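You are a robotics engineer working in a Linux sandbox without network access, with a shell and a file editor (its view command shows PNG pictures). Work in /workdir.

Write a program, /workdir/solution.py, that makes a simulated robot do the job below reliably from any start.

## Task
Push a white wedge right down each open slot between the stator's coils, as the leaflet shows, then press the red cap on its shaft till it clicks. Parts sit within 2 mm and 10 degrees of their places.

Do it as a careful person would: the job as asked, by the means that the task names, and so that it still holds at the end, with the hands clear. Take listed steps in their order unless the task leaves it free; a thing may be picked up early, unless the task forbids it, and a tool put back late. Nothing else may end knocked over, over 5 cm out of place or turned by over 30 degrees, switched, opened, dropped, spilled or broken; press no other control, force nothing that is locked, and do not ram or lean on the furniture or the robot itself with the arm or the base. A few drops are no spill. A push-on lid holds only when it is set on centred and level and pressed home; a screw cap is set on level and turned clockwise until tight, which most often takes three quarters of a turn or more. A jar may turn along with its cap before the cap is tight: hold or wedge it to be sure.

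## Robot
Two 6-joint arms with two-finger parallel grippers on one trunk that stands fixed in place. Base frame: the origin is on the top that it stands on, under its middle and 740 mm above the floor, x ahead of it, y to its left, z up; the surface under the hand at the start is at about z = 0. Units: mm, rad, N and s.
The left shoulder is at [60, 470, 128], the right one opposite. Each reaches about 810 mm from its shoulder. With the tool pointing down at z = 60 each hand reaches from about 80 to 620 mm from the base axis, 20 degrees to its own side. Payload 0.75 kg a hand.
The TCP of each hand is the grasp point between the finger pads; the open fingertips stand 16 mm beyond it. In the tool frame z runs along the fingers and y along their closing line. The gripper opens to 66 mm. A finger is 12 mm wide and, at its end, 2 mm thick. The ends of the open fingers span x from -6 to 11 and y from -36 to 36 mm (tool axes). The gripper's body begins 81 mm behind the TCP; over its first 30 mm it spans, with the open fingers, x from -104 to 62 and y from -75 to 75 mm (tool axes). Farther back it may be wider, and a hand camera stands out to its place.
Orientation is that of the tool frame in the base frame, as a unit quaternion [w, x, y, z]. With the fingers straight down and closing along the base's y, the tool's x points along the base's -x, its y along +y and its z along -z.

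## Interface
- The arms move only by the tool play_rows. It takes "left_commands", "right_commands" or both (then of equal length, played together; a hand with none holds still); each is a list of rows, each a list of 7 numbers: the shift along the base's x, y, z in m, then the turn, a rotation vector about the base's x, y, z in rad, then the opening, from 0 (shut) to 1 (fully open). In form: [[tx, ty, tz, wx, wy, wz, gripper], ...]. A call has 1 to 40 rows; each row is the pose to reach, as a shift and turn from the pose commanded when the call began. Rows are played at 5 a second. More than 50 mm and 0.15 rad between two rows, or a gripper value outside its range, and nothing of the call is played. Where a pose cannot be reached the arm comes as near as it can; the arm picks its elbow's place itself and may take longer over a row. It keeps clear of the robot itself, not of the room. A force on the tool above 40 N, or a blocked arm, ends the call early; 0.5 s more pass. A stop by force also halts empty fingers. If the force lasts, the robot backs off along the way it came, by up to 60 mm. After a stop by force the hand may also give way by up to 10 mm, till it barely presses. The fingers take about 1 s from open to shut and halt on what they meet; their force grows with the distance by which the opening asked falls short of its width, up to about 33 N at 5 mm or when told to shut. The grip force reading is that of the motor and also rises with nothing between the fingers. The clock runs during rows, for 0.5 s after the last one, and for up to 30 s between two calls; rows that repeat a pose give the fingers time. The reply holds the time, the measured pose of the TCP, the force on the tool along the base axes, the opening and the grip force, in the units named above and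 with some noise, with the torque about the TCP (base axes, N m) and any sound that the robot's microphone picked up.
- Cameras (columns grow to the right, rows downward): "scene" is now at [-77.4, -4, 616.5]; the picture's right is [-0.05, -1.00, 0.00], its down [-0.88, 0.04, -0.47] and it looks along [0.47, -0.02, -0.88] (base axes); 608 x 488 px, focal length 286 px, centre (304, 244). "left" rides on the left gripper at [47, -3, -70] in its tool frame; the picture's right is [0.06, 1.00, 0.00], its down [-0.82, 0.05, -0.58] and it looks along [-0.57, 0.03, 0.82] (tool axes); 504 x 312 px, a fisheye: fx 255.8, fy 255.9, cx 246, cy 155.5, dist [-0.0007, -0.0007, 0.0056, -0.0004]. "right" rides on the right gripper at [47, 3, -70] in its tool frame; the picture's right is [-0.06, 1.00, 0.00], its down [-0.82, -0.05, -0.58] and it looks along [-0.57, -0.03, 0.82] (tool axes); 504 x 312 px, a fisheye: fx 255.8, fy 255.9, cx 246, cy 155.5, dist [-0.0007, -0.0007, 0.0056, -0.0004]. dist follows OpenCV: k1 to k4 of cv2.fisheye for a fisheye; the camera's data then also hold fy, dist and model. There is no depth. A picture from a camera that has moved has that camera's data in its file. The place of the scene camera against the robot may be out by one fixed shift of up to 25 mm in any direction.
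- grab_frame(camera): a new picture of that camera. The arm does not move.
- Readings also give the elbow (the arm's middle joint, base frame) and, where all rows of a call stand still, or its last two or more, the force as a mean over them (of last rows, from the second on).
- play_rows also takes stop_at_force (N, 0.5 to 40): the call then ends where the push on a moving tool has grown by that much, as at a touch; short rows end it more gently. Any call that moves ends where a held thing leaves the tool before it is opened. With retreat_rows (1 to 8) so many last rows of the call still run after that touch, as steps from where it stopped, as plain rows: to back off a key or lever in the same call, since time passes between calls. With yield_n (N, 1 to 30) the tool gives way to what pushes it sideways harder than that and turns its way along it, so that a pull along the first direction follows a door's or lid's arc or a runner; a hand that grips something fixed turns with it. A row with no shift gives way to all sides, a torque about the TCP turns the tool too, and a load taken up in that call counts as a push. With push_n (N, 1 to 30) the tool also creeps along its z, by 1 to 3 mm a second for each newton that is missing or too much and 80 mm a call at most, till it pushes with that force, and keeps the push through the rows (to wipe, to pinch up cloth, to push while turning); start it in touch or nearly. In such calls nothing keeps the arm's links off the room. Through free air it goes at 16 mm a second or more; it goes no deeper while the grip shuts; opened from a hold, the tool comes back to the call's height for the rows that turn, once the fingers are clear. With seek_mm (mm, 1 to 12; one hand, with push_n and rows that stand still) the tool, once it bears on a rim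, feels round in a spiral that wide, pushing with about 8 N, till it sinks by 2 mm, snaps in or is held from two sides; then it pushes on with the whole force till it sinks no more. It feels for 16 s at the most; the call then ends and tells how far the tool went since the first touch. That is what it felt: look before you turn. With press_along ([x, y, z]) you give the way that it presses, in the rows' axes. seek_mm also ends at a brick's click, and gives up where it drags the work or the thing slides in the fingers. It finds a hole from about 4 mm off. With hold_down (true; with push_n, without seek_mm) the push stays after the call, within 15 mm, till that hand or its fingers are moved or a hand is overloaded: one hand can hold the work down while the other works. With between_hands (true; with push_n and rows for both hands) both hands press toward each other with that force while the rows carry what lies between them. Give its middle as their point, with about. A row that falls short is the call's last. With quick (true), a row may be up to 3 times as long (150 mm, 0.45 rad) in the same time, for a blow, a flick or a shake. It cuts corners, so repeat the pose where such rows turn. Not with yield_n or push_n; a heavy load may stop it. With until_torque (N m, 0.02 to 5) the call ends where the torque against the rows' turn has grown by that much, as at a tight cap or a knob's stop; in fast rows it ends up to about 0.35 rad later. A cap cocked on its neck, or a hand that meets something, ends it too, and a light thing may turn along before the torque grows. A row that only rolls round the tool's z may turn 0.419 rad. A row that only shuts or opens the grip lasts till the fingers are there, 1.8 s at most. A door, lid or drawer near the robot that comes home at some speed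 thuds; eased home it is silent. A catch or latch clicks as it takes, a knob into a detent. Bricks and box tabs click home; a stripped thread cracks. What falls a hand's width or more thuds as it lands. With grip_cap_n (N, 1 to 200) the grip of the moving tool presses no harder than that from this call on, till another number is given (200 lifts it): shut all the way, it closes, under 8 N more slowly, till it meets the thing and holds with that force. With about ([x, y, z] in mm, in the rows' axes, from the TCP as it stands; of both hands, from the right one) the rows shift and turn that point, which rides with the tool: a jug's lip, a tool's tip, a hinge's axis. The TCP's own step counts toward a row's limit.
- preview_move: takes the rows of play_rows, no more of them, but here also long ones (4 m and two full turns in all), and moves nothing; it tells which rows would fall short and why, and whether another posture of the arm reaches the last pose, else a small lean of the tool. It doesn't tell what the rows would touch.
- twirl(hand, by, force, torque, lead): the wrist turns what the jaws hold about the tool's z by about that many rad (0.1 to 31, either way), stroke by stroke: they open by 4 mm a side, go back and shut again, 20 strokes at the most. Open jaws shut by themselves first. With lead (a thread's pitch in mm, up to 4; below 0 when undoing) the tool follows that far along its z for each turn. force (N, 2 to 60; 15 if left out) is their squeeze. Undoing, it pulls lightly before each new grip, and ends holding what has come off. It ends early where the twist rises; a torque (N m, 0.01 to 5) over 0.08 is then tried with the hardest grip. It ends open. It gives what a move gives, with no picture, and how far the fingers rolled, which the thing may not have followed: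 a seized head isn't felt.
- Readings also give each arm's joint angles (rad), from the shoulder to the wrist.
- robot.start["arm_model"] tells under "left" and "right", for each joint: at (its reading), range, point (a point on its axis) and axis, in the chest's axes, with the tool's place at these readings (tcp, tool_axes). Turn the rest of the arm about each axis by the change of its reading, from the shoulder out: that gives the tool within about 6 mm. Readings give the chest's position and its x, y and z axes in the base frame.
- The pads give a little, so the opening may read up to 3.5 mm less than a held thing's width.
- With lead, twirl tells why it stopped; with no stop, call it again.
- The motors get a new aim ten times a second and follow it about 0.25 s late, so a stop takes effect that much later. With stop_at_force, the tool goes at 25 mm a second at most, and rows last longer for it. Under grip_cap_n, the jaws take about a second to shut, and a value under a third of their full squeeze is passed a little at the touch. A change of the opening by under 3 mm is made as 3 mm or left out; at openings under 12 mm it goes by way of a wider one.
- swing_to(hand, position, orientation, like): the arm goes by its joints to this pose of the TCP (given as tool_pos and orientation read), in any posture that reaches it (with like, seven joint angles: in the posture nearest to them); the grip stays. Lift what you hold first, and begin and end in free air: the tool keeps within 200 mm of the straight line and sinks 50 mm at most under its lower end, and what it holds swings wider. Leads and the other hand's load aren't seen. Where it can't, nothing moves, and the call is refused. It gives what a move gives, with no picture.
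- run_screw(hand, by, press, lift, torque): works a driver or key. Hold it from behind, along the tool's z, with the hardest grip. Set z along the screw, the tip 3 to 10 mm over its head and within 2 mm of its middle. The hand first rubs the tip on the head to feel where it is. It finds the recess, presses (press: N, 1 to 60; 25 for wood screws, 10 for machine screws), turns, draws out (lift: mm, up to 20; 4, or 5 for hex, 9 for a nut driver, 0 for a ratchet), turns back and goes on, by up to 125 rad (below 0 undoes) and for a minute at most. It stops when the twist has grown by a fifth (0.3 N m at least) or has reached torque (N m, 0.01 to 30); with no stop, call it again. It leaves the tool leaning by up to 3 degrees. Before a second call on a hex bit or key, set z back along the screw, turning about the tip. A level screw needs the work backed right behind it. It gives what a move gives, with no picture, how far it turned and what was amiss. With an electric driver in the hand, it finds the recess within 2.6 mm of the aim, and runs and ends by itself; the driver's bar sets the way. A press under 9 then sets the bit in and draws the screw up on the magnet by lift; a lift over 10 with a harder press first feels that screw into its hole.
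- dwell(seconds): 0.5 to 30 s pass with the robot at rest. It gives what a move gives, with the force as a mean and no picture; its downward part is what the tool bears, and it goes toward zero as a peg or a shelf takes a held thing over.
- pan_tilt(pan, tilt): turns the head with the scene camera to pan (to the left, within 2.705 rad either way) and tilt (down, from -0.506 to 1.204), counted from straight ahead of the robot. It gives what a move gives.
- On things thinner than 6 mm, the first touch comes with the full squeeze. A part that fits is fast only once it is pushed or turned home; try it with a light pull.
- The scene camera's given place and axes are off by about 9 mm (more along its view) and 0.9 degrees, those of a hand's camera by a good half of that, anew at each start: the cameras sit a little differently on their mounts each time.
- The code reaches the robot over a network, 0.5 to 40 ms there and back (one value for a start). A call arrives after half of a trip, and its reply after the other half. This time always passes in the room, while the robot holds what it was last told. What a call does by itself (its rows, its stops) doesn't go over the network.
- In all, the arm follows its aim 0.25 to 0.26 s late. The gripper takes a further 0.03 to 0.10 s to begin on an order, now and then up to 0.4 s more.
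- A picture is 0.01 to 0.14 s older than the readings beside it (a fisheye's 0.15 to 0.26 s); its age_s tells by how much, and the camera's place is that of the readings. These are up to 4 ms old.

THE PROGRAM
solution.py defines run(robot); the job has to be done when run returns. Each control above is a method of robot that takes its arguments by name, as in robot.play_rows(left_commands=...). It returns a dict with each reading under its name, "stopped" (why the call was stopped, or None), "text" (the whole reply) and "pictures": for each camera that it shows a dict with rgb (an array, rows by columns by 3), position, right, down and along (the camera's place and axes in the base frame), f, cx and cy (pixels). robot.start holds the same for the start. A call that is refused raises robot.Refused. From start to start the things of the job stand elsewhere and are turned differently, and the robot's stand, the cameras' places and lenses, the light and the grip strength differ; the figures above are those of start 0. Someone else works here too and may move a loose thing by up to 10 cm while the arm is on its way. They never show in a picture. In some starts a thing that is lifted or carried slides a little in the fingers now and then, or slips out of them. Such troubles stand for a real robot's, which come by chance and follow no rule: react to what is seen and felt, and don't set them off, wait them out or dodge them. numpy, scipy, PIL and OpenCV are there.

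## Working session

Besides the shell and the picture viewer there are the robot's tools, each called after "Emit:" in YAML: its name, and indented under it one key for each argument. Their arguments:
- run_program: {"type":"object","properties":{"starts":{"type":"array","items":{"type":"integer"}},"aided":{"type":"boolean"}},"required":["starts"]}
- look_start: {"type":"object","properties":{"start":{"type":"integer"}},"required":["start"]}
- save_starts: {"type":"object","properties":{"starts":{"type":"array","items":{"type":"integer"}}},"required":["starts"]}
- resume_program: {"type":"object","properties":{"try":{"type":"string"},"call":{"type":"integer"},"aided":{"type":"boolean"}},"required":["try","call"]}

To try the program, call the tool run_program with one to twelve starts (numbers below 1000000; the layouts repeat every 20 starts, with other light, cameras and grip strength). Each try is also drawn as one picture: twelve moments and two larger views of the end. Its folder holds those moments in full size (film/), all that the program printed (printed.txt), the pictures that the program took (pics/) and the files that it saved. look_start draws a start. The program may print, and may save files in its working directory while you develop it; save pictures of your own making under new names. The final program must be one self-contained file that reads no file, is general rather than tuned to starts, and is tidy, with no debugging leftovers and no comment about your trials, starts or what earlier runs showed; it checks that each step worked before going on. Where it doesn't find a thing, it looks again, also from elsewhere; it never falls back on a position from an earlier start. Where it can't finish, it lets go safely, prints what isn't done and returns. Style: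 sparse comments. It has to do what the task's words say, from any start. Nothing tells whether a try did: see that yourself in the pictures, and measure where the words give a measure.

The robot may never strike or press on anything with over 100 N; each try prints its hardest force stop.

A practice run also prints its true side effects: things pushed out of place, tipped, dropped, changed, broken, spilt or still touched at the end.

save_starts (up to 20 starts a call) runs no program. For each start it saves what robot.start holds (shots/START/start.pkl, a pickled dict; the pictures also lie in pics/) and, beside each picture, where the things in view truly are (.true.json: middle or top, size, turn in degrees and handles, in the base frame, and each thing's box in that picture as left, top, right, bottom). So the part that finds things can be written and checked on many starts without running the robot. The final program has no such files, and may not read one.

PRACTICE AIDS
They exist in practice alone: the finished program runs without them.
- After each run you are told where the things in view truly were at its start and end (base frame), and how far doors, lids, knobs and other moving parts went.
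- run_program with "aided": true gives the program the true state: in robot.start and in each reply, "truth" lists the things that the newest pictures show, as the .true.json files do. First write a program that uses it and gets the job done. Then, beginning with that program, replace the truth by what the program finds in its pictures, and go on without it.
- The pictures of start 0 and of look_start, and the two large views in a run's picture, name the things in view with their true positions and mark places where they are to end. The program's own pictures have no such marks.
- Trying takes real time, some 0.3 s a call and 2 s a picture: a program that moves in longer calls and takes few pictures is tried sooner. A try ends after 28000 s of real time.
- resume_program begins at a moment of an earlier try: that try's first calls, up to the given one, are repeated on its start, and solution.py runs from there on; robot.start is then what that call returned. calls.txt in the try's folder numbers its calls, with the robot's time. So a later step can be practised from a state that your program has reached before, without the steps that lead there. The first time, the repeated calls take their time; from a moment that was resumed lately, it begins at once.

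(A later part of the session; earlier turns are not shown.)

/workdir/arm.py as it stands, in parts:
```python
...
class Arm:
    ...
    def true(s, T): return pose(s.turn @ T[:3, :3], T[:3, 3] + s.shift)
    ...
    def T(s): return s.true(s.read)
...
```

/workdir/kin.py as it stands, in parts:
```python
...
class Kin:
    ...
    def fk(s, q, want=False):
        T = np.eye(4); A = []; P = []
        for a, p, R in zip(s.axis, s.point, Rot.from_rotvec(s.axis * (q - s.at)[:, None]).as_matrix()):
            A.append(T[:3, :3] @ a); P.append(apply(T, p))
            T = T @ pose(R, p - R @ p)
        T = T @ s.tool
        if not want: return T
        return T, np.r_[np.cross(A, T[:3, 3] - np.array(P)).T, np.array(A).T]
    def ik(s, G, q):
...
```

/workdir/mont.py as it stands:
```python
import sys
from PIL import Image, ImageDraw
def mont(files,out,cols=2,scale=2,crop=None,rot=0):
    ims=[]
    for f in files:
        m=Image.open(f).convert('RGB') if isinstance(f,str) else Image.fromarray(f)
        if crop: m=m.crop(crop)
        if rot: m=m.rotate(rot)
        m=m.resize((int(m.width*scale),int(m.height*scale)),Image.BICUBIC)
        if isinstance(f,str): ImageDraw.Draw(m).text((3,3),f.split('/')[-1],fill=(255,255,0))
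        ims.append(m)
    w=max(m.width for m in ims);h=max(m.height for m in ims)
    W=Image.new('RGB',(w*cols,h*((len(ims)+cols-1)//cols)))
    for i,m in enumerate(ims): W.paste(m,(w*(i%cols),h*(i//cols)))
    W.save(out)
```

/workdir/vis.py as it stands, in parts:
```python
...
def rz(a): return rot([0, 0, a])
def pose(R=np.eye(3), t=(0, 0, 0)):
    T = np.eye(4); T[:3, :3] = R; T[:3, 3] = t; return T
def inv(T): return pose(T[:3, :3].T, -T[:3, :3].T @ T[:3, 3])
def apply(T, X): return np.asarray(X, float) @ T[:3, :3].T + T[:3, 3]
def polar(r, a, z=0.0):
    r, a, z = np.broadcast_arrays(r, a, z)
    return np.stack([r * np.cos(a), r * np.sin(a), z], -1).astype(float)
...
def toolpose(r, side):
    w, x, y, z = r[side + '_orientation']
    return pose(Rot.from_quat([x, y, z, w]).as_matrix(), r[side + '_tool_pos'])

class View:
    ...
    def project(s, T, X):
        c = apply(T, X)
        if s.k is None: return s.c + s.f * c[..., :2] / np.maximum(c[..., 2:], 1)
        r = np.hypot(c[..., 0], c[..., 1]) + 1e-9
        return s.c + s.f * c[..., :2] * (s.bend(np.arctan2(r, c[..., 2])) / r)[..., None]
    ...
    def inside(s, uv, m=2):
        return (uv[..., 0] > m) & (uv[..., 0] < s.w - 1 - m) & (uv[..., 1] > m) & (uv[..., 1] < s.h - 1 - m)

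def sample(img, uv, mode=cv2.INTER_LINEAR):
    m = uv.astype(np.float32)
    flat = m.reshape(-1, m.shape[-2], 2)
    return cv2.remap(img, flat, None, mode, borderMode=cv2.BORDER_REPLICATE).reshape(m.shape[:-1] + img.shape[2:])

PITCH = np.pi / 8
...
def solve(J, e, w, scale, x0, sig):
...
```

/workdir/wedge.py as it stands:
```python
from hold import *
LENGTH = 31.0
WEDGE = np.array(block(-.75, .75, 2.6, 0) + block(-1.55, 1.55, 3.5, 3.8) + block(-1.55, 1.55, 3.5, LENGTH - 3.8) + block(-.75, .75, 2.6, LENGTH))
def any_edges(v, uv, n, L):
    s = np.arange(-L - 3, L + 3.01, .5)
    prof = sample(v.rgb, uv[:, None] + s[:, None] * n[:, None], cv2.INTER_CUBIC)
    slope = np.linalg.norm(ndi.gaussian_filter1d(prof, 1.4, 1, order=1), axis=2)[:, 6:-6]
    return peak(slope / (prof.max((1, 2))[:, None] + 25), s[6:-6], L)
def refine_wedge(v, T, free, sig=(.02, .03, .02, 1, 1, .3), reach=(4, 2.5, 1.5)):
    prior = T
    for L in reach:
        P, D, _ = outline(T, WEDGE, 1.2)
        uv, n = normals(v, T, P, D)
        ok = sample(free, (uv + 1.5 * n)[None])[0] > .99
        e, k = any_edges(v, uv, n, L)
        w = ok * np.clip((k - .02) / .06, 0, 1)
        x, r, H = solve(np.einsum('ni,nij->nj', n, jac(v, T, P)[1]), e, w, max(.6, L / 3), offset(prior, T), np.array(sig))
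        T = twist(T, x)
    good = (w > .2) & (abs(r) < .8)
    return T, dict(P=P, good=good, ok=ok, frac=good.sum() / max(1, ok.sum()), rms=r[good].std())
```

```bash
cd /workdir && grep -v -e nix -e '^  ' runs/010_start0/printed.txt | cut -c1-215 | head -24; cat > b7.py <<'E'
from wedge import *
from kin import *
import sys
np.set_printoptions(suppress=True,linewidth=170,precision=0)
st,L=pickle.load(open(f'runs/{sys.argv[1]}/log.pkl','rb'))
for i,l in list(enumerate(L))[int(sys.argv[2]):int(sys.argv[3])]:
    s=l['side'];K=Kin(st,s)
    if 'qs' in l:
        q=K.ik(toolpose(l['r'],s),l['qs'][-1]); 
        print(i,l['tag'],'q-qc',(q-l['qs'][-1])*1e3,'q',q*1e3,'z %.1f'%l['T'][2,3],'F',np.array(l['r'][s+'_contact_force']),[t for t in l['r']['text'].split('\n') if 'sound' in t or 'heard' in t])
E
python3 b7.py 010_start3 10 40
```

```text
W [ 6.6   0.38 33.9 ] 0.83 slot 3 flip -1 n 120 n 4 3 [-0.04  0.13] -> [-0.02 -0.15 -5.74] [ 0. 34. -1. -1. -0. -0.] [ -0.02  -0.36 -11.55] push [7.23 6.85 6.98 6.77] [-0.47  0.48  6.8 ] [(array([-0.8, -1.1, -8.3]),
W [ 6.1  -0.27 34.98] 0.79 slot 4 flip 1 n 135 n 10 1 [-0.24  0.05] -> [-0.23 -0.3  -3.66] [ 0. 29. -1. -1. -0. -0.] [ -0.37  -0.39 -10.89] push [9.6  6.87 6.96 6.96] [0.81 0.17 6.97] [(array([-0.8, -1. , -8.3]), 2)
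W [ 6.99  0.56 35.54] 0.7 slot 5 flip -1 n 117 n 4 1 [-0.01 -0.2 ] -> [ 0.34 -0.4  -3.21] [-0. 25.  0. -1.  1. -0.] [ 0.06 -0.42 -8.61] push [19.22  6.81  6.82  6.87] [-0.6  -1.27  6.59] [(array([-1.18,  0.17, -8.3 
W [ 5.16 -0.12 35.59] 0.65 slot 6 flip -1 n 114 n 5 3 [-0.09 -0.15] -> [ 0.28  0.45 -2.42] [ 0. 23.  2.  3. -2. -0.] [-0.18  0.18 -7.28] STOP stopped in row 4 (left hand): the force on the tool passed its limit at 4
push [22.04 21.96 21.77 21.48] [-1.89  0.79 21.54] [(array([-1.13,  0.  ,  5.7 ]), 4)]
W [ 4.17 -2.88 37.68] 0.43 slot 7 flip 1 n 128 n 21 3 [-0.27 -0.23] -> [ 1.71 -0.31  2.13] [ -1.  47. -53.   7.  62.  -2.] MISS [ 1.2  -0.84 -0.87]
n 24 2 [-0.08 -0.25] -> [1.42 0.08 0.91] [  0.  56. -56.   5.  63.   2.] MISS [ 0.81 -0.78 -1.  ]
n 31 4 [ 0.29 -0.03] -> [1.25 0.67 0.21] [ -1.  55. -57.   8.  62.  -1.] MISS [ 0.48 -0.53 -1.01]
n 52 3 [-0.17  0.21] -> [ 0.11 -0.19  3.19] [ -4.  49. -59.   8.  65.  -4.] MISS [ 0.07 -0.62  0.04]
[-1.29 -0.01  5.71] push [13.38  6.01  6.01  6.08] [0.63 0.24 6.3 ] []
W [ 6.88  7.16 36.92] 0.34 slot 8 flip 1 n 120 n 29 7 [-0.32 -0.24] -> [ 0.38 -0.32  3.77] [ -6.  38. -51.  15.  57.  -4.] MISS [ 0.26 -0.96  0.34]
n 35 1 [-0.05 -0.23] -> [1.3  0.08 1.71] [ -5.  50. -52.  15.  57.  -5.] MISS [0.95 0.28 1.16]
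n 40 1 [0.18 0.21] -> [0.83 0.41 2.65] [ -6.  44. -50.  15.  55.  -4.] MISS [0.56 0.28 1.19]
n 50 1 [ 0.07 -0.14] -> [0.38 0.68 4.38] [ -6.  40. -50.  14.  52.  -4.] MISS [0.31 0.15 1.19]
[-0.34  1.93  1.16] push [14.49  6.76  6.76  6.75] [0.16 1.41 6.59] []
W [ 5.29 -0.8  35.69] 0.74 slot 9 flip -1 n 95 n 4 1 [0.21 0.04] -> [-0.27 -1.28  0.55] [ -1.  35. -22.   3.  18.  -1.] MISS [-0.17 -1.39  0.46]
n 9 2 [-0.2  -0.24] -> [-0.62 -2.11  0.46] [ -1.  37. -25.   5.  20.  -1.] MISS [-0.36 -2.24  0.42]
n 11 1 [-0.31 -0.02] -> [-0.51 -2.06  1.2 ] [  1.  34. -26.   3.  21.  -1.] MISS [-0.36 -2.18  0.37]
n 13 1 [-0.1   0.09] -> [-0.4  -1.43  0.59] [ -0.  38. -26.   4.  23.  -0.] MISS [-0.36 -1.14  0.37]
[-3.08 -3.53  6.24] push [8.16 8.06 8.08 8.08] [-2.07 -2.65  7.81] []
W [ 5.85 -0.67 34.54] 0.75 slot 10 flip 1 n 105 n 4 2 [-0.06  0.27] -> [-3.23 -1.82  6.44] [  1.  11.  -0.   1. -15.  -2.] MISS [-3.27 -2.04  6.64]
n 12 3 [-0.11  0.41] -> [-1.56 -0.78 -1.54] [ -1.  21.   3.   5. -11.  -2.] [-1.28 -0.77 -7.8 ] STOP stopped in row 4 (right hand): the force on the tool passed its limit at 40 N (the readings are from after the sto
push [20.47 20.35 20.14 18.33] [-1.38 -3.1  18.3 ] [(array([-1.13, -2.83,  2.7 ]), 1)]
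W [10.55 -0.99 37.28] 0.63 slot 11 flip -1 n 114 n 20 3 [-0.27  0.03] -> [0.37 2.29 2.23] [ -0.  53. -57.  -9.  66.  -0.] MISS [-0.    1.63  0.01]
10 None q-qc [ 1. 27. 18. -0. -8.  2.] q [ 963. -208. 1901.   -2. 1463. -824.] z 198.1 F [ 1. -1. -9.] []
11 None q-qc [  1.  -1.  26.  -3. -10.   2.] q [  930.   746.   556.     6.  1865. -1050.] z 188.5 F [-18.  23. -11.] []
12 None q-qc [ 0. 52. -6. -0.  6. -1.] q [  931.   723.   652.     6.  1792. -1050.] z 172.8 F [ 21. -26.   8.] []
14 None q-qc [ 2. 43. 14. -2. -7. -5.] q [  927.   693.   770.     9.  1698. -1013.] z 154.7 F [ 14. -18.   3.] []
16 land q-qc [-0.  9.  4.  5.  1. -1.] q [  924.   664.   830.    11.  1647. -1012.] z 150.9 F [-7. 11. -2.] []
17 land q-qc [ 1.  5. -3.  5.  6. -2.] q [  926.   658.   822.    10.  1653. -1012.] z 156.6 F [ 4. -6.  6.] []
19 in q-qc [ 0. -3.  3. -1.  5.  0.] q [  926.   687.   816.     9.  1658. -1012.] z 143.1 F [-16.  21.  -0.] []
20 in q-qc [  1. -13.   3.  -1.   6.   1.] q [  927.   692.   816.     8.  1658. -1011.] z 140.2 F [-15.  18.   5.] []
22 None q-qc [-0. 23. 13.  0. -4. -0.] q [  927.   690.   821.     8.  1654. -1011.] z 139.7 F [-2.  2.  2.] []
23 grip q-qc [-0. 23. 13.  0. -4. -0.] q [  927.   690.   821.     8.  1654. -1011.] z 139.7 F [-8. 10. -6.] []
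24 None q-qc [ -0.   3.  21.  -0. -10.  -1.] q [  927.   705.   719.     9.  1738. -1011.] z 161.8 F [-17.  23.  -9.] []
25 grip q-qc [-0. 10.  7. -0.  4. -1.] q [  926.   712.   705.     8.  1752. -1011.] z 162.6 F [-18.  24.  -9.] []
27 land q-qc [ 3.  6. -1.  3.  0.  6.] q [ 931.  651.  857.   -0. 1616. -986.] z 149.6 F [ 13. -18.  17.] []
28 land q-qc [  1.  10. -11.   2.  11.   5.] q [ 928.  654.  848.   -0. 1628. -989.] z 150.5 F [ 2. -4.  7.] []
29 in q-qc [  0. -25.  -6.  -0.  10.   0.] q [ 928.  665.  833.   -1. 1638. -989.] z 149.2 F [-15.  19.   9.] []
30 in q-qc [  1. -41.  -4.  -0.   7.   2.] q [ 929.  665.  835.   -0. 1634. -987.] z 149.0 F [-10.  13.  16.] []
31 in q-qc [  1. -56.  -4.  -0.   6.   3.] q [ 929.  665.  836.   -0. 1634. -987.] z 148.8 F [-10.  14.  23.] []
32 in q-qc [  2. -71.  -4.  -2.   6.   3.] q [ 930.  666.  835.   -2. 1633. -986.] z 148.4 F [-20.  26.  22.] []
```

```bash
cd /workdir && python3 - <<'E'
import pickle,numpy as np
from kin import *
np.set_printoptions(suppress=True,linewidth=170,precision=1)
st,L=pickle.load(open('runs/010_start0/log.pkl','rb'))
print([i for i,l in enumerate(L) if 'qs' in l and l['r']['stopped']])
print(set(t.split(':')[0][:40] for l in L for t in l['r']['text'].split('\n')))
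print(L[3]['r'].keys())
for f in ('007_start0','007_start3','008_start9'):
  st,L=pickle.load(open(f'runs/{f}/log.pkl','rb')); side='left'; K=Kin(st,side)
  for wt in (0,.03,.1,.3,1):
    A=[];B=[]
    for l in L:
        if 'qs' in l and l['side']==side and l['tag']:
            r=l['r']; T=toolpose(r,side); qc=l['qs'][-1]; q=K.ik(T,qc); _,J=K.fk(q,True)
            J=J*np.array([1e-3]*3+[wt]*3)[:,None]
            P=np.linalg.pinv(J.T)[:3] if wt in (0,1) else np.linalg.solve(J@J.T+.03**2*np.eye(6),J)[:3]
            A.append(np.c_[P*(q-qc),P[:,1]*J[2,1],P[:,2]*J[2,2]]); B.append(r[side+'_contact_force'])
    A=np.concatenate(A);B=np.concatenate(B); x=np.linalg.lstsq(A,B,rcond=None)[0]; print(f,wt,x,np.std(B-A@x).round(2),np.std(B).round(2))
E
python3 b7.py 010_start0 158 184
```

```text
[167, 545, 672, 673]
{'right_finger_force', 'right_mean force', 'right_wrist_torque', 'time_s', 'stopped in row 4 (left hand)', 'left_mean force', 'left_wrist_torque', 'left_finger_gap', 'stopped in row 5 (right hand)', 'head pan, tilt', 'left_elbow', 'right_orientation', 'left_contact_force', 'right_finger_gap', 'right joints allow a turn about the tool', 'stopped in row 4 (right hand)', 'left_joint angles', 'left_orientation', 'left_finger_force', 'chest position', 'left_tool_pos', 'chest axes', 'heard', 'right_contact_force', 'stopped in row 9 (right hand)', 'stops so far', 'right_joint angles', 'right_elbow', 'right_tool_pos', "left joints allow a turn about the tool'"}
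dict_keys(['stopped', 'text', 'time_s', 'left_tool_pos', 'left_orientation', 'left_contact_force', 'left_wrist_torque', 'left_finger_gap', 'left_finger_force', 'left_joint angles', 'left_elbow', 'right_tool_pos', 'right_orientation', 'right_contact_force', 'right_wrist_torque', 'right_finger_gap', 'right_finger_force', 'right_joint angles', 'right_elbow', "left joints allow a turn about the tool's z of", 'chest position', 'chest axes', 'head pan, tilt', 'truth', 'pictures'])
007_start0 0 [     21.5     179.4     305.7     209.7     524.5 -100178.5       7.9       7.9] 4.91 6.12
007_start0 0.03 [ 23.7 159.4  97.1 308.1 441.8  -6.5   7.3   4.7] 5.36 6.12
007_start0 0.1 [  21.8   45.7   43.8 1257.2 -289.5   -0.8    0.8    1.2] 5.56 6.12
007_start0 0.3 [  24.4   41.2   77.9 3492.7 -319.1    4.2    0.4    1.3] 5.15 6.12
007_start0 1 [  22.2   38.    78.3 4333.4 -304.7    9.5    0.4    1.3] 5.01 6.12
007_start3 0 [    55.9     90.2    283.2    253.6    500.4 357630.5      3.8      8.1] 5.09 5.95
007_start3 0.03 [ 50.3  71.  126.3 363.8 466.1 -78.    3.2   4.6] 5.35 5.95
007_start3 0.1 [  46.2   54.5   55.7 1561.4 -229.   -40.3    3.     2.9] 5.69 5.95
007_start3 0.3 [  52.9   44.6   80.8 5080.4 -272.5  -30.3    2.7    3.2] 5.48 5.95
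007_start3 1 [  56.2   37.1   77.1 6845.5 -258.   -23.     2.4    3. ] 5.42 5.95
008_start9 0 [    53.3    100.7    203.9     78.5    215.1 -96335.7      3.1      6.3] 2.56 4.44
008_start9 0.03 [ 30.2  89.9 159.   90.8 234.9  61.6   2.3   3.9] 2.71 4.44
008_start9 0.1 [ 28.6  71.1  91.7 233.7 198.2  18.5   1.    1.1] 3.1 4.44
008_start9 0.3 [ 36.2  68.   90.3 672.6 145.9   7.9   0.9   0.9] 3.26 4.44
008_start9 1 [ 42.8  64.8  87.1 834.8 125.2   1.9   0.8   0.8] 3.32 4.44
158 grip q-qc [-0. 26.  4. -0.  7. -0.] q [1189.  422. 1278.   13. 1484.  381.] z 137.5 F [-3.  7. -3.] []
159 None q-qc [-0. 42. 14.  0. -6. -1.] q [1189.  411. 1212.   13. 1555.  382.] z 162.5 F [ 0.  0. -7.] []
160 grip q-qc [-1. 44.  2.  1.  6. -1.] q [1189.  413. 1199.   14. 1567.  382.] z 165.1 F [-1.  3. -7.] []
162 land q-qc [ 4.  6. -3.  5.  2.  7.] q [1191.  386. 1296.   13. 1451.  392.] z 149.5 F [ 1. -7. 11.] []
163 land q-qc [ 0.  7. -4.  7.  5.  3.] q [1186.  385. 1296.   16. 1454.  387.] z 149.5 F [-4.  9.  2.] []
164 in q-qc [ -2. -35.   4.   4.  -1.  -5.] q [1184.  392. 1292.   20. 1452.  382.] z 147.5 F [-6. 14. 14.] []
165 in q-qc [ -1. -48.  -2.   1.   6.  -4.] q [1186.  396. 1286.   17. 1460.  384.] z 147.4 F [-8. 21. 20.] []
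166 in q-qc [ -1. -64.  -4.   3.   8.  -4.] q [1185.  398. 1284.   19. 1462.  383.] z 147.2 F [-8. 21. 24.] []
167 in q-qc [  1. -77.  -9.   0.  12.  -4.] q [1187.  402. 1279.   16. 1466.  383.] z 146.9 F [ 4. -9.  4.] []
169 None q-qc [-1. 20.  7.  1. -3.  1.] q [1186.  399. 1278.   17. 1462.  384.] z 148.5 F [ 4. -9. -1.] []
170 None q-qc [-1. 27.  5.  0. -4. -5.] q [1185.  375. 1163.   17. 1573.  383.] z 194.3 F [ 0.  1. -8.] []
172 None q-qc [  1.  28. -16.   1.   8.   4.] q [1185.  374. 1191.   19. 1533.  385.] z 185.7 F [  8. -18.   5.] []
173 None q-qc [-18.  25. -33.  26.  29. -14.] q [  830.  -163.  1804.    31.  1521. -1157.] z 211.3 F [ 7. -9.  4.] []
174 None q-qc [-16.  -6. -31.  21.  43. -17.] q [  814.  -136.  1941.    53.  1361. -1183.] z 162.3 F [ 2. -1.  5.] []
176 None q-qc [-21. -18. -23.  30.  46. -36.] q [  879.   -77.  2190.    41.  1050. -1122.] z 76.4 F [ 1. -1.  6.] []
178 None q-qc [-17. -22. -17.  31.  41. -30.] q [  880.   -24.  2229.    41.   959. -1116.] z 52.0 F [ 2. -1.  6.] []
179 land q-qc [-15. -25. -14.  31.  39. -27.] q [  879.   -30.  2236.    38.   956. -1121.] z 52.1 F [ 1. -2.  5.] []
180 land q-qc [-13. -23. -15.  32.  42. -31.] q [  885.   -24.  2239.    35.   955. -1120.] z 49.7 F [-2. -1.  4.] []
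181 land q-qc [-19. -23. -15.  33.  40. -36.] q [  883.   -20.  2242.    32.   950. -1121.] z 47.8 F [ 2. -3.  4.] []
182 land q-qc [-15. -20. -17.  33.  37. -36.] q [  891.   -13.  2241.    28.   942. -1117.] z 45.8 F [ 1. -2.  5.] []
183 land q-qc [-15. -24. -15.  31.  43. -33.] q [  893.   -13.  2246.    22.   944. -1110.] z 44.9 F [ 0. -3.  5.] []
```

```bash
cd /workdir && python3 - <<'E'
from b6 import *
st,L=pickle.load(open('runs/010_start0/log.pkl','rb'))
print([(i,l['tag'],t) for i,l in enumerate(L) if 'qs' in l for t in l['r']['text'].split('\n') if t.startswith('heard')])
P=[l for l in L if 'pic' in l]
o=[l['pic']['rgb'][:170] for l in P if l['tag']=='h2']
o+=[l['pic']['rgb'][:170] for l in P if l['tag'] in('s3','p0','p1','p2') and l['k']in(6,)]
o+=[l['pic']['rgb'][:170] for l in P if l['tag'] in('s3','p0','p2') and l['k']in(4,)]
mont(o,'/tmp/m.png',3,1)
for l in P:
    if l['tag'] in('s3','p0','p1') and l['k'] in (3,4,5,6,10): 
        slot=l['S']@pose(rz(l['k']*PITCH))@pose(t=[47.8,0,0])
        print(l['k'],l['tag'],[(t['foot_top_z'],t['tilt'],t['yaw']) for t in l['truth'] if 'slot wedge' in t['name'] and np.linalg.norm(apply(inv(slot),t['centre'])[:2])<10],[(t['centre'],t['yaw'],t['tilt']) for t in l['truth'] if 'stator' in t['name']])
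E
```

```text
[(648, 'grip', 'heard: thud')]
3 s3 [([98.0, 129.0], 0, -113.0)] [([260.0, 0.0, 74.0], -90.0, 0)]
3 p0 [([98.0, 129.0], 0, -113.0)] [([260.0, 0.0, 74.0], -90.0, 0)]
3 p1 [([85.0, 116.0], 2, -113.0)] [([260.0, -1.0, 74.0], -90.0, 0)]
4 s3 [([98.0, 129.0], 1, 90.0)] [([260.0, -1.0, 74.0], -90.0, 0)]
4 p0 [([98.0, 129.0], 1, 90.0)] [([260.0, -1.0, 74.0], -90.0, 0)]
4 p1 [([85.0, 116.0], 2, 89.0)] [([260.0, -1.0, 74.0], -90.0, 0)]
5 s3 [([101.0, 132.0], 1, -69.0)] [([261.0, 0.0, 74.0], -91.0, 0)]
5 p0 [([100.0, 131.0], 1, -69.0)] [([261.0, 0.0, 74.0], -91.0, 0)]
5 p1 [([85.0, 116.0], 1, -68.0)] [([261.0, 0.0, 74.0], -91.0, 0)]
6 s3 [([102.0, 133.0], 1, -46.0)] [([260.0, -1.0, 74.0], -90.0, 0)]
6 p0 [([102.0, 133.0], 1, -46.0)] [([260.0, -1.0, 74.0], -90.0, 0)]
6 p1 [([100.0, 131.0], 4, -46.0)] [([260.0, -1.0, 74.0], -90.0, 0)]
10 s3 [([101.0, 132.0], 3, -137.0)] [([260.0, 1.0, 74.0], -92.0, 0)]
10 p0 [([101.0, 132.0], 1, -137.0)] [([260.0, 1.0, 74.0], -92.0, 0)]
10 p1 [([96.0, 127.0], 3, -137.0)] [([260.0, 1.0, 74.0], -92.0, 0)]
```

View /tmp/m.png

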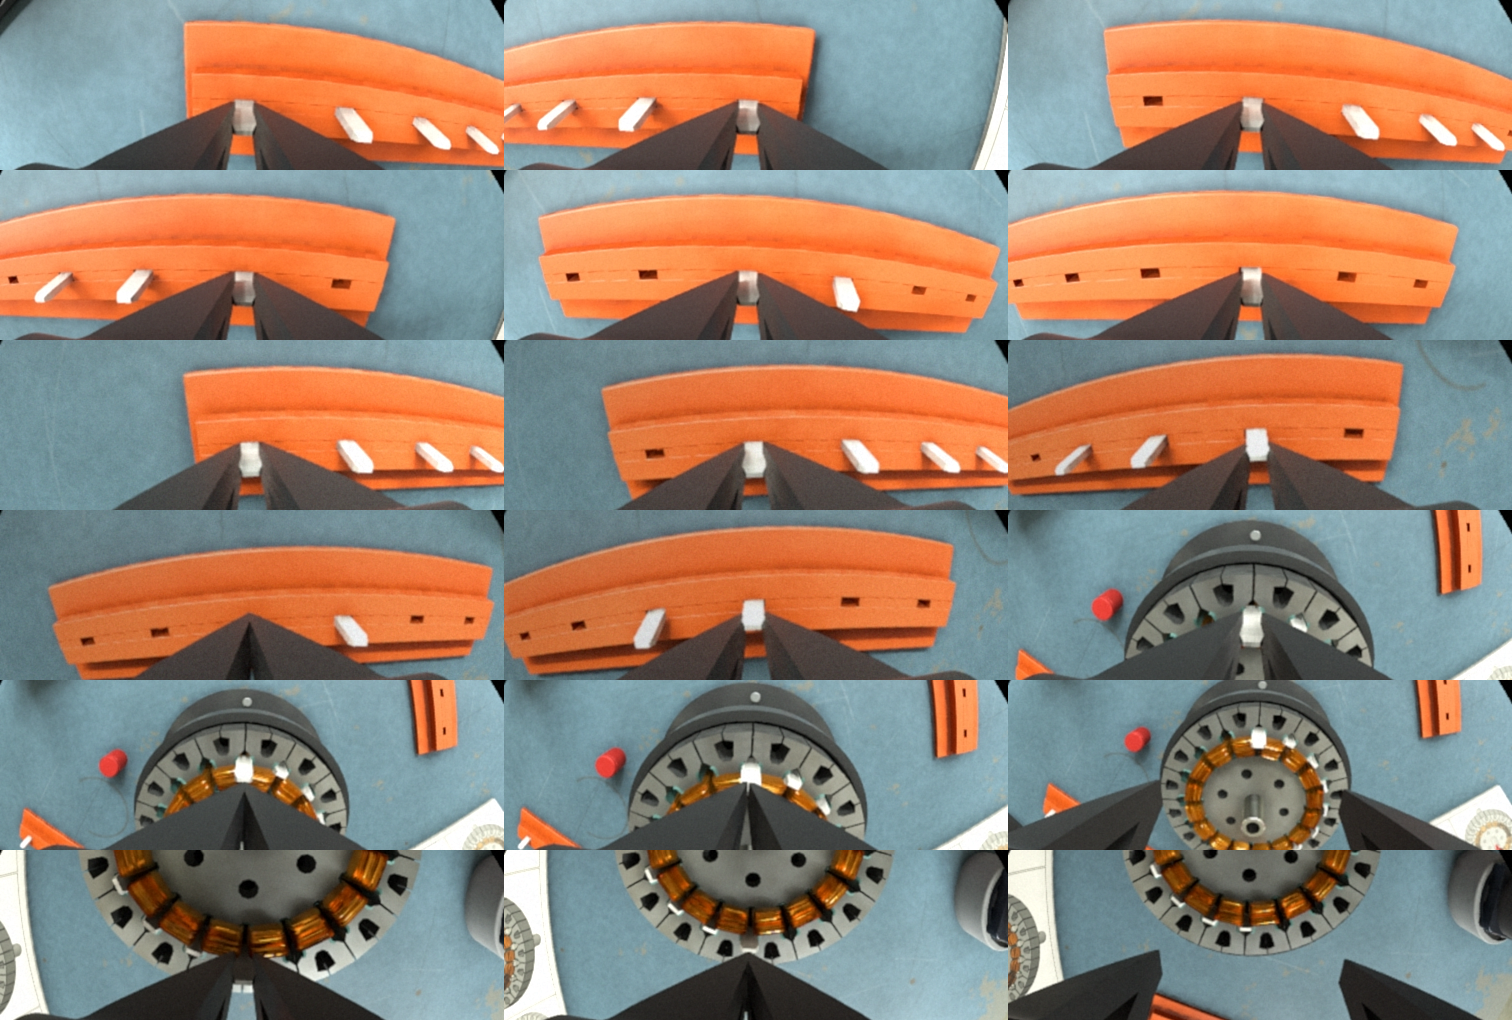

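```bash
cd /workdir && cat > scene.py <<'E'
from hold import *
def plan_view(v, cam, z, cell=2.):
    x, y = np.meshgrid(np.arange(-150, 620, cell), np.arange(-460, 460, cell))
    X = np.stack([x, y, np.full_like(x, z)], -1)
    uv = v.project(inv(cam), X)
    return sample(v.rgb, uv) * v.inside(uv)[..., None], X
def warmth(rgb): return (rgb[..., 0] - rgb[..., 2]) / (rgb[..., 0] + 15)
def hue(rgb): return (rgb[..., 1] - rgb[..., 2]) / np.maximum(rgb[..., 0] - rgb[..., 2], 1)
def stator_spots(v, cam):
    img, X = plan_view(v, cam, 113)
    copper = np.clip(warmth(img) * 2, 0, 1)
    g = np.arange(-34, 35.) * 2; x, y = np.meshgrid(g, g); r = np.hypot(x, y)
    mean = lambda m: cv2.filter2D(copper, -1, (m / m.sum()).astype(np.float32))
    arcs = [mean((abs(r - 41) < 5) & (np.floor(np.arctan2(y, x) / (np.pi / 4)) % 8 == k)) for k in range(8)]
    score = np.sort(arcs, 0)[1:5].mean(0) - mean(r < 28) - mean(abs(r - 57) < 5)
    out = []
    for _ in range(3):
        j, i = np.unravel_index(np.argmax(score), score.shape)
        out.append((score[j, i], X[j, i])); cv2.circle(score, (int(i), int(j)), 30, -9, -1)
    return out
def holder_spots(v, cam):
    img, X = plan_view(v, cam, 8)
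    mask = cv2.morphologyEx(((warmth(img) > .4) & (hue(img) > .06) & (hue(img) < .6)).astype(np.uint8), cv2.MORPH_CLOSE, np.ones((3, 3), np.uint8))
    n, lab, st, _ = cv2.connectedComponentsWithStats(mask)
    out = []
    for j in 1 + np.flatnonzero(st[1:, 4] * 4 > 3500):
        c, (a, b), deg = cv2.minAreaRect(X[lab == j][:, :2].astype(np.float32))
        out.append((np.round(c), round(min(a, b)), round(max(a, b)), round(st[j, 4] * 4 / a / b, 2), round(float(np.median(hue(img)[lab == j])), 2)))
    return out
def cap_spots(v, cam):
    img, X = plan_view(v, cam, 14)
    red = (img[..., 0] - img[..., 1]) / (img[..., 0] + 15)
    n, lab, st, _ = cv2.connectedComponentsWithStats((red > .35).astype(np.uint8))
    out = []
    for j in 1 + np.flatnonzero((st[1:, 4] * 4 > 100) & (st[1:, 4] * 4 < 1500)):
        m = lab == j
        ring = ndi.binary_dilation(m, iterations=9) & ~ndi.binary_dilation(m, iterations=3)
        h = float(np.median(hue(img)[m]))
        if h < .15: out.append((X[m].mean(0)[:2].round(), int(st[j, 4] * 4), round(h, 2), round(float(np.median(warmth(img)[ring])), 2)))
    return out
if __name__=='__main__':
  import json,glob
  for s in range(20):
    st=pickle.load(open(f'shots/{s}/start.pkl','rb')); v=View(st['pictures']['scene'])
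    tr=json.load(open(f'shots/{s}/pics/000_scene.true.json')); tr=tr['things'] if isinstance(tr,dict) else tr
    c=lambda n:[np.array(t['centre'][:2]) for t in tr if n in t['name']]
    S=stator_spots(v,v.told)
    print(s,c('stator')[0],S[0][1][:2]-c('stator')[0],np.round([a for a,_ in S[:2]],2),[(int(min(np.linalg.norm(h[0]-q) for q in c('holder'))),h[1],h[2],float(h[3]),h[4]) for h in holder_spots(v,v.told)],'|',int(np.linalg.norm(c('cap')[0]-c('stator')[0])),int(min(np.linalg.norm(q-c('stator')[0]) for q in c('slot wedge'))),[(int(np.linalg.norm(q[0]-c('cap')[0])),*q[1:]) for q in cap_spots(v,v.told)])
E
python3 scene.py
cat > b8.py <<'E'
from fing import *
np.set_printoptions(suppress=True,linewidth=170,precision=1)
def tops(v,T):
    a=np.arange(16)*PITCH
    grey=v.rgb.min(2)
    top=np.max([sample(grey,v.project(T,polar(47.8+d,a[:,None]+np.linspace(-.035,.035,5),6.3))).min(1) for d in (-.5,0,.5)],0)
    core=np.median(sample(grey,v.project(T,polar(np.array([56,58,60,56,58,60]),a[:,None]+np.array([-1,-1,-1,1,1,1])*.065,0))),1)
    return top/core
for st in (0,1,5):
  L=pickle.load(open(f'runs/004_start{st}/log2.pkl','rb'))[1]
  L=[l for l in L if 'T' in l]
  for i in (0,58,67):
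    v=View(L[i]['pic']); T=L[i]['T'].copy(); T[:3,3]*=.986; print(tops(v,T))
E
python3 b8.py
```

```text
0 [260.   0.] [-8. -4.] [0.56 0.01] [(7, 60, 241, 0.94, 0.31), (247, 105, 107, 0.36, 0.49), (18, 58, 239, 0.98, 0.31)] | 125 213 [(2, 492, 0.04, -0.32), (350, 268, 0.09, 0.07), (446, 816, 0.09, 0.08), (511, 124, 0.13, 0.16)]
1 [260.   0.] [-24.  16.] [0.63 0.  ] [(28, 60, 245, 0.96, 0.29), (161, 109, 109, 0.38, 0.47), (26, 60, 245, 0.96, 0.28)] | 151 163 [(398, 300, 0.07, 0.09), (23, 428, 0.03, -0.29), (475, 740, 0.05, 0.1)]
2 [310.  50.] [-26. -10.] [0.41 0.01] [(24, 60, 243, 0.97, 0.3), (218, 105, 106, 0.39, 0.49), (24, 59, 240, 0.98, 0.29)] | 147 126 [(328, 176, 0.11, 0.12), (20, 488, 0.05, -0.24), (337, 800, 0.11, 0.17), (397, 448, 0.1, 0.11)]
3 [360.   0.] [0. 0.] [0.59 0.01] [(2, 62, 256, 0.98, 0.29), (236, 112, 116, 0.39, 0.49), (3, 62, 253, 0.96, 0.29)] | 219 186 [(465, 348, 0.08, 0.1), (4, 476, 0.04, -0.31)]
4 [360.   0.] [-8.  6.] [0.38 0.01] [(21, 58, 245, 0.98, 0.29), (246, 105, 108, 0.38, 0.49), (4, 58, 246, 0.98, 0.29)] | 199 221 [(10, 428, 0.06, -0.21)]
5 [260.   0.] [-10.  16.] [0.18 0.  ] [(21, 61, 250, 0.98, 0.32), (197, 108, 121, 0.39, 0.48), (333, 95, 112, 0.46, 0.45), (13, 61, 245, 0.97, 0.32)] | 185 136 [(17, 500, 0.08, -0.13), (384, 344, 0.14, 0.21), (460, 1052, 0.14, 0.24), (550, 644, 0.12, 0.19), (516, 492, 0.15, 0.21)]
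6 [360.   0.] [-8. -8.] [0.76 0.  ] [(8, 59, 256, 0.98, 0.29), (186, 110, 112, 0.36, 0.49), (12, 59, 252, 0.98, 0.29)] | 187 160 [(443, 104, 0.07, 0.06), (9, 448, 0.02, -0.35)]
7 [360.   0.] [-10.   6.] [0.4  0.02] [(12, 61, 244, 0.95, 0.31), (140, 107, 107, 0.37, 0.49), (10, 59, 245, 0.98, 0.3)] | 192 133 [(504, 116, 0.14, 0.15), (4, 436, 0.05, -0.24)]
8 [310.  50.] [-18.  -2.] [0.82 0.18] [(18, 61, 253, 0.93, 0.28), (244, 110, 111, 0.34, 0.48), (18, 60, 249, 0.98, 0.27)] | 214 224 [(423, 216, 0.04, 0.01), (17, 440, 0.01, -0.38), (527, 388, 0.02, 0.02)]
9 [140. -50.] [ 8. -4.] [0.81 0.03] [(9, 60, 246, 0.98, 0.26), (10, 60, 250, 0.99, 0.27)] | 95 202 [(437, 208, 0.1, 0.13), (355, 364, 0.11, 0.17), (12, 404, 0.07, -0.14)]
10 [360.   0.] [-16.  -6.] [0.66 0.02] [(14, 59, 242, 0.98, 0.3), (237, 104, 109, 0.39, 0.48), (17, 58, 244, 0.99, 0.3)] | 150 210 [(12, 536, 0.04, -0.31), (364, 308, 0.08, 0.09), (427, 444, 0.11, 0.11)]
11 [310.  50.] [-12. -12.] [0.53 0.01] [(7, 58, 244, 0.98, 0.31), (242, 103, 103, 0.34, 0.5), (22, 58, 238, 0.98, 0.3)] | 193 161 [(512, 228, 0.12, 0.12), (489, 440, 0.1, 0.12), (12, 416, 0.05, -0.28)]
12 [260.   0.] [2. 0.] [0.64 0.  ] [(4, 60, 249, 0.96, 0.3), (171, 109, 109, 0.36, 0.49), (12, 59, 248, 0.98, 0.3)] | 141 182 [(8, 448, 0.04, -0.32), (364, 256, 0.11, 0.09), (470, 844, 0.1, 0.13), (546, 376, 0.12, 0.1)]
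13 [260.   0.] [-12.   8.] [0.89 0.02] [(20, 61, 250, 0.94, 0.3), (247, 110, 110, 0.36, 0.49), (12, 61, 250, 0.98, 0.29)] | 189 226 [(14, 448, 0.02, -0.39), (410, 292, 0.05, 0.03), (545, 824, 0.03, 0.05), (640, 404, 0.05, 0.03)]
14 [360.   0.] [-22.  -4.] [0.75 0.02] [(17, 58, 241, 0.96, 0.3), (223, 104, 106, 0.33, 0.5), (19, 56, 240, 1.02, 0.3)] | 134 177 [(14, 480, 0.01, -0.39)]
15 [140.   0.] [  4. -20.] [0.52 0.01] [(12, 60, 247, 0.98, 0.26), (27, 60, 244, 0.98, 0.25)] | 96 211 [(287, 432, 0.11, 0.19), (22, 392, 0.06, -0.1), (291, 116, 0.11, 0.18)]
16 [310. -50.] [-16.  16.] [0.43 0.02] [(28, 59, 245, 0.99, 0.29), (240, 106, 108, 0.37, 0.47), (15, 61, 245, 0.97, 0.29)] | 111 219 [(396, 260, 0.11, 0.15), (394, 824, 0.11, 0.18), (19, 500, 0.05, -0.21), (394, 356, 0.14, 0.16)]
17 [260.   0.] [ -4. -20.] [0.32 0.02] [(13, 60, 247, 0.98, 0.3), (182, 106, 107, 0.4, 0.47), (34, 59, 241, 0.98, 0.3)] | 204 200 [(503, 324, 0.14, 0.19), (17, 452, 0.06, -0.18), (534, 272, 0.13, 0.17)]
18 [260.   0.] [-20.   0.] [0.73 0.08] [(17, 59, 241, 0.96, 0.31), (249, 105, 105, 0.35, 0.49), (17, 58, 241, 0.97, 0.3)] | 165 226 [(11, 424, 0.02, -0.38), (314, 228, 0.08, 0.04), (429, 736, 0.06, 0.08), (530, 156, 0.04, 0.01)]
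19 [360.   0.] [-42.  -2.] [0.53 0.02] [(31, 58, 237, 0.98, 0.31), (249, 102, 105, 0.37, 0.5), (37, 57, 233, 0.98, 0.3)] | 123 171 [(32, 508, 0.05, -0.32), (301, 276, 0.09, 0.08)]
[1.5 1.4 1.4 0.3 0.2 0.1 0.  0.1 0.  0.1 0.2 0.2 0.3 0.4 1.7 1.5]
[2.4 4.1 4.4 0.1 0.  0.  0.3 0.4 0.6 0.8 1.  0.9 0.9 0.7 1.9 2.1]
[4.5 1.2 1.1 0.7 0.8 0.9 1.  0.8 0.5 0.1 0.1 0.  0.  0.  4.8 4.9]
[1.2 1.4 1.2 0.4 0.2 0.2 0.2 0.  0.1 0.  0.2 0.2 0.2 0.3 1.4 1.4]
[3.2 0.9 0.4 0.  0.  0.  0.2 0.2 0.4 0.7 1.  0.9 0.8 0.7 1.6 1.4]
[5.  1.5 1.1 0.8 0.7 0.8 1.1 0.6 0.6 0.  0.1 0.  0.  0.  4.9 3.9]
[1.3 1.3 1.4 0.4 0.2 0.3 0.2 0.1 0.1 0.1 0.2 0.3 0.3 0.4 1.4 1.1]
[1.5 5.  2.5 0.  0.  0.  0.1 0.8 0.5 0.8 1.  0.9 0.9 0.8 1.4 1.6]
[5.2 1.3 1.3 0.8 0.9 0.8 1.  0.9 0.7 0.2 0.2 0.  0.  0.  2.5 4.8]
```

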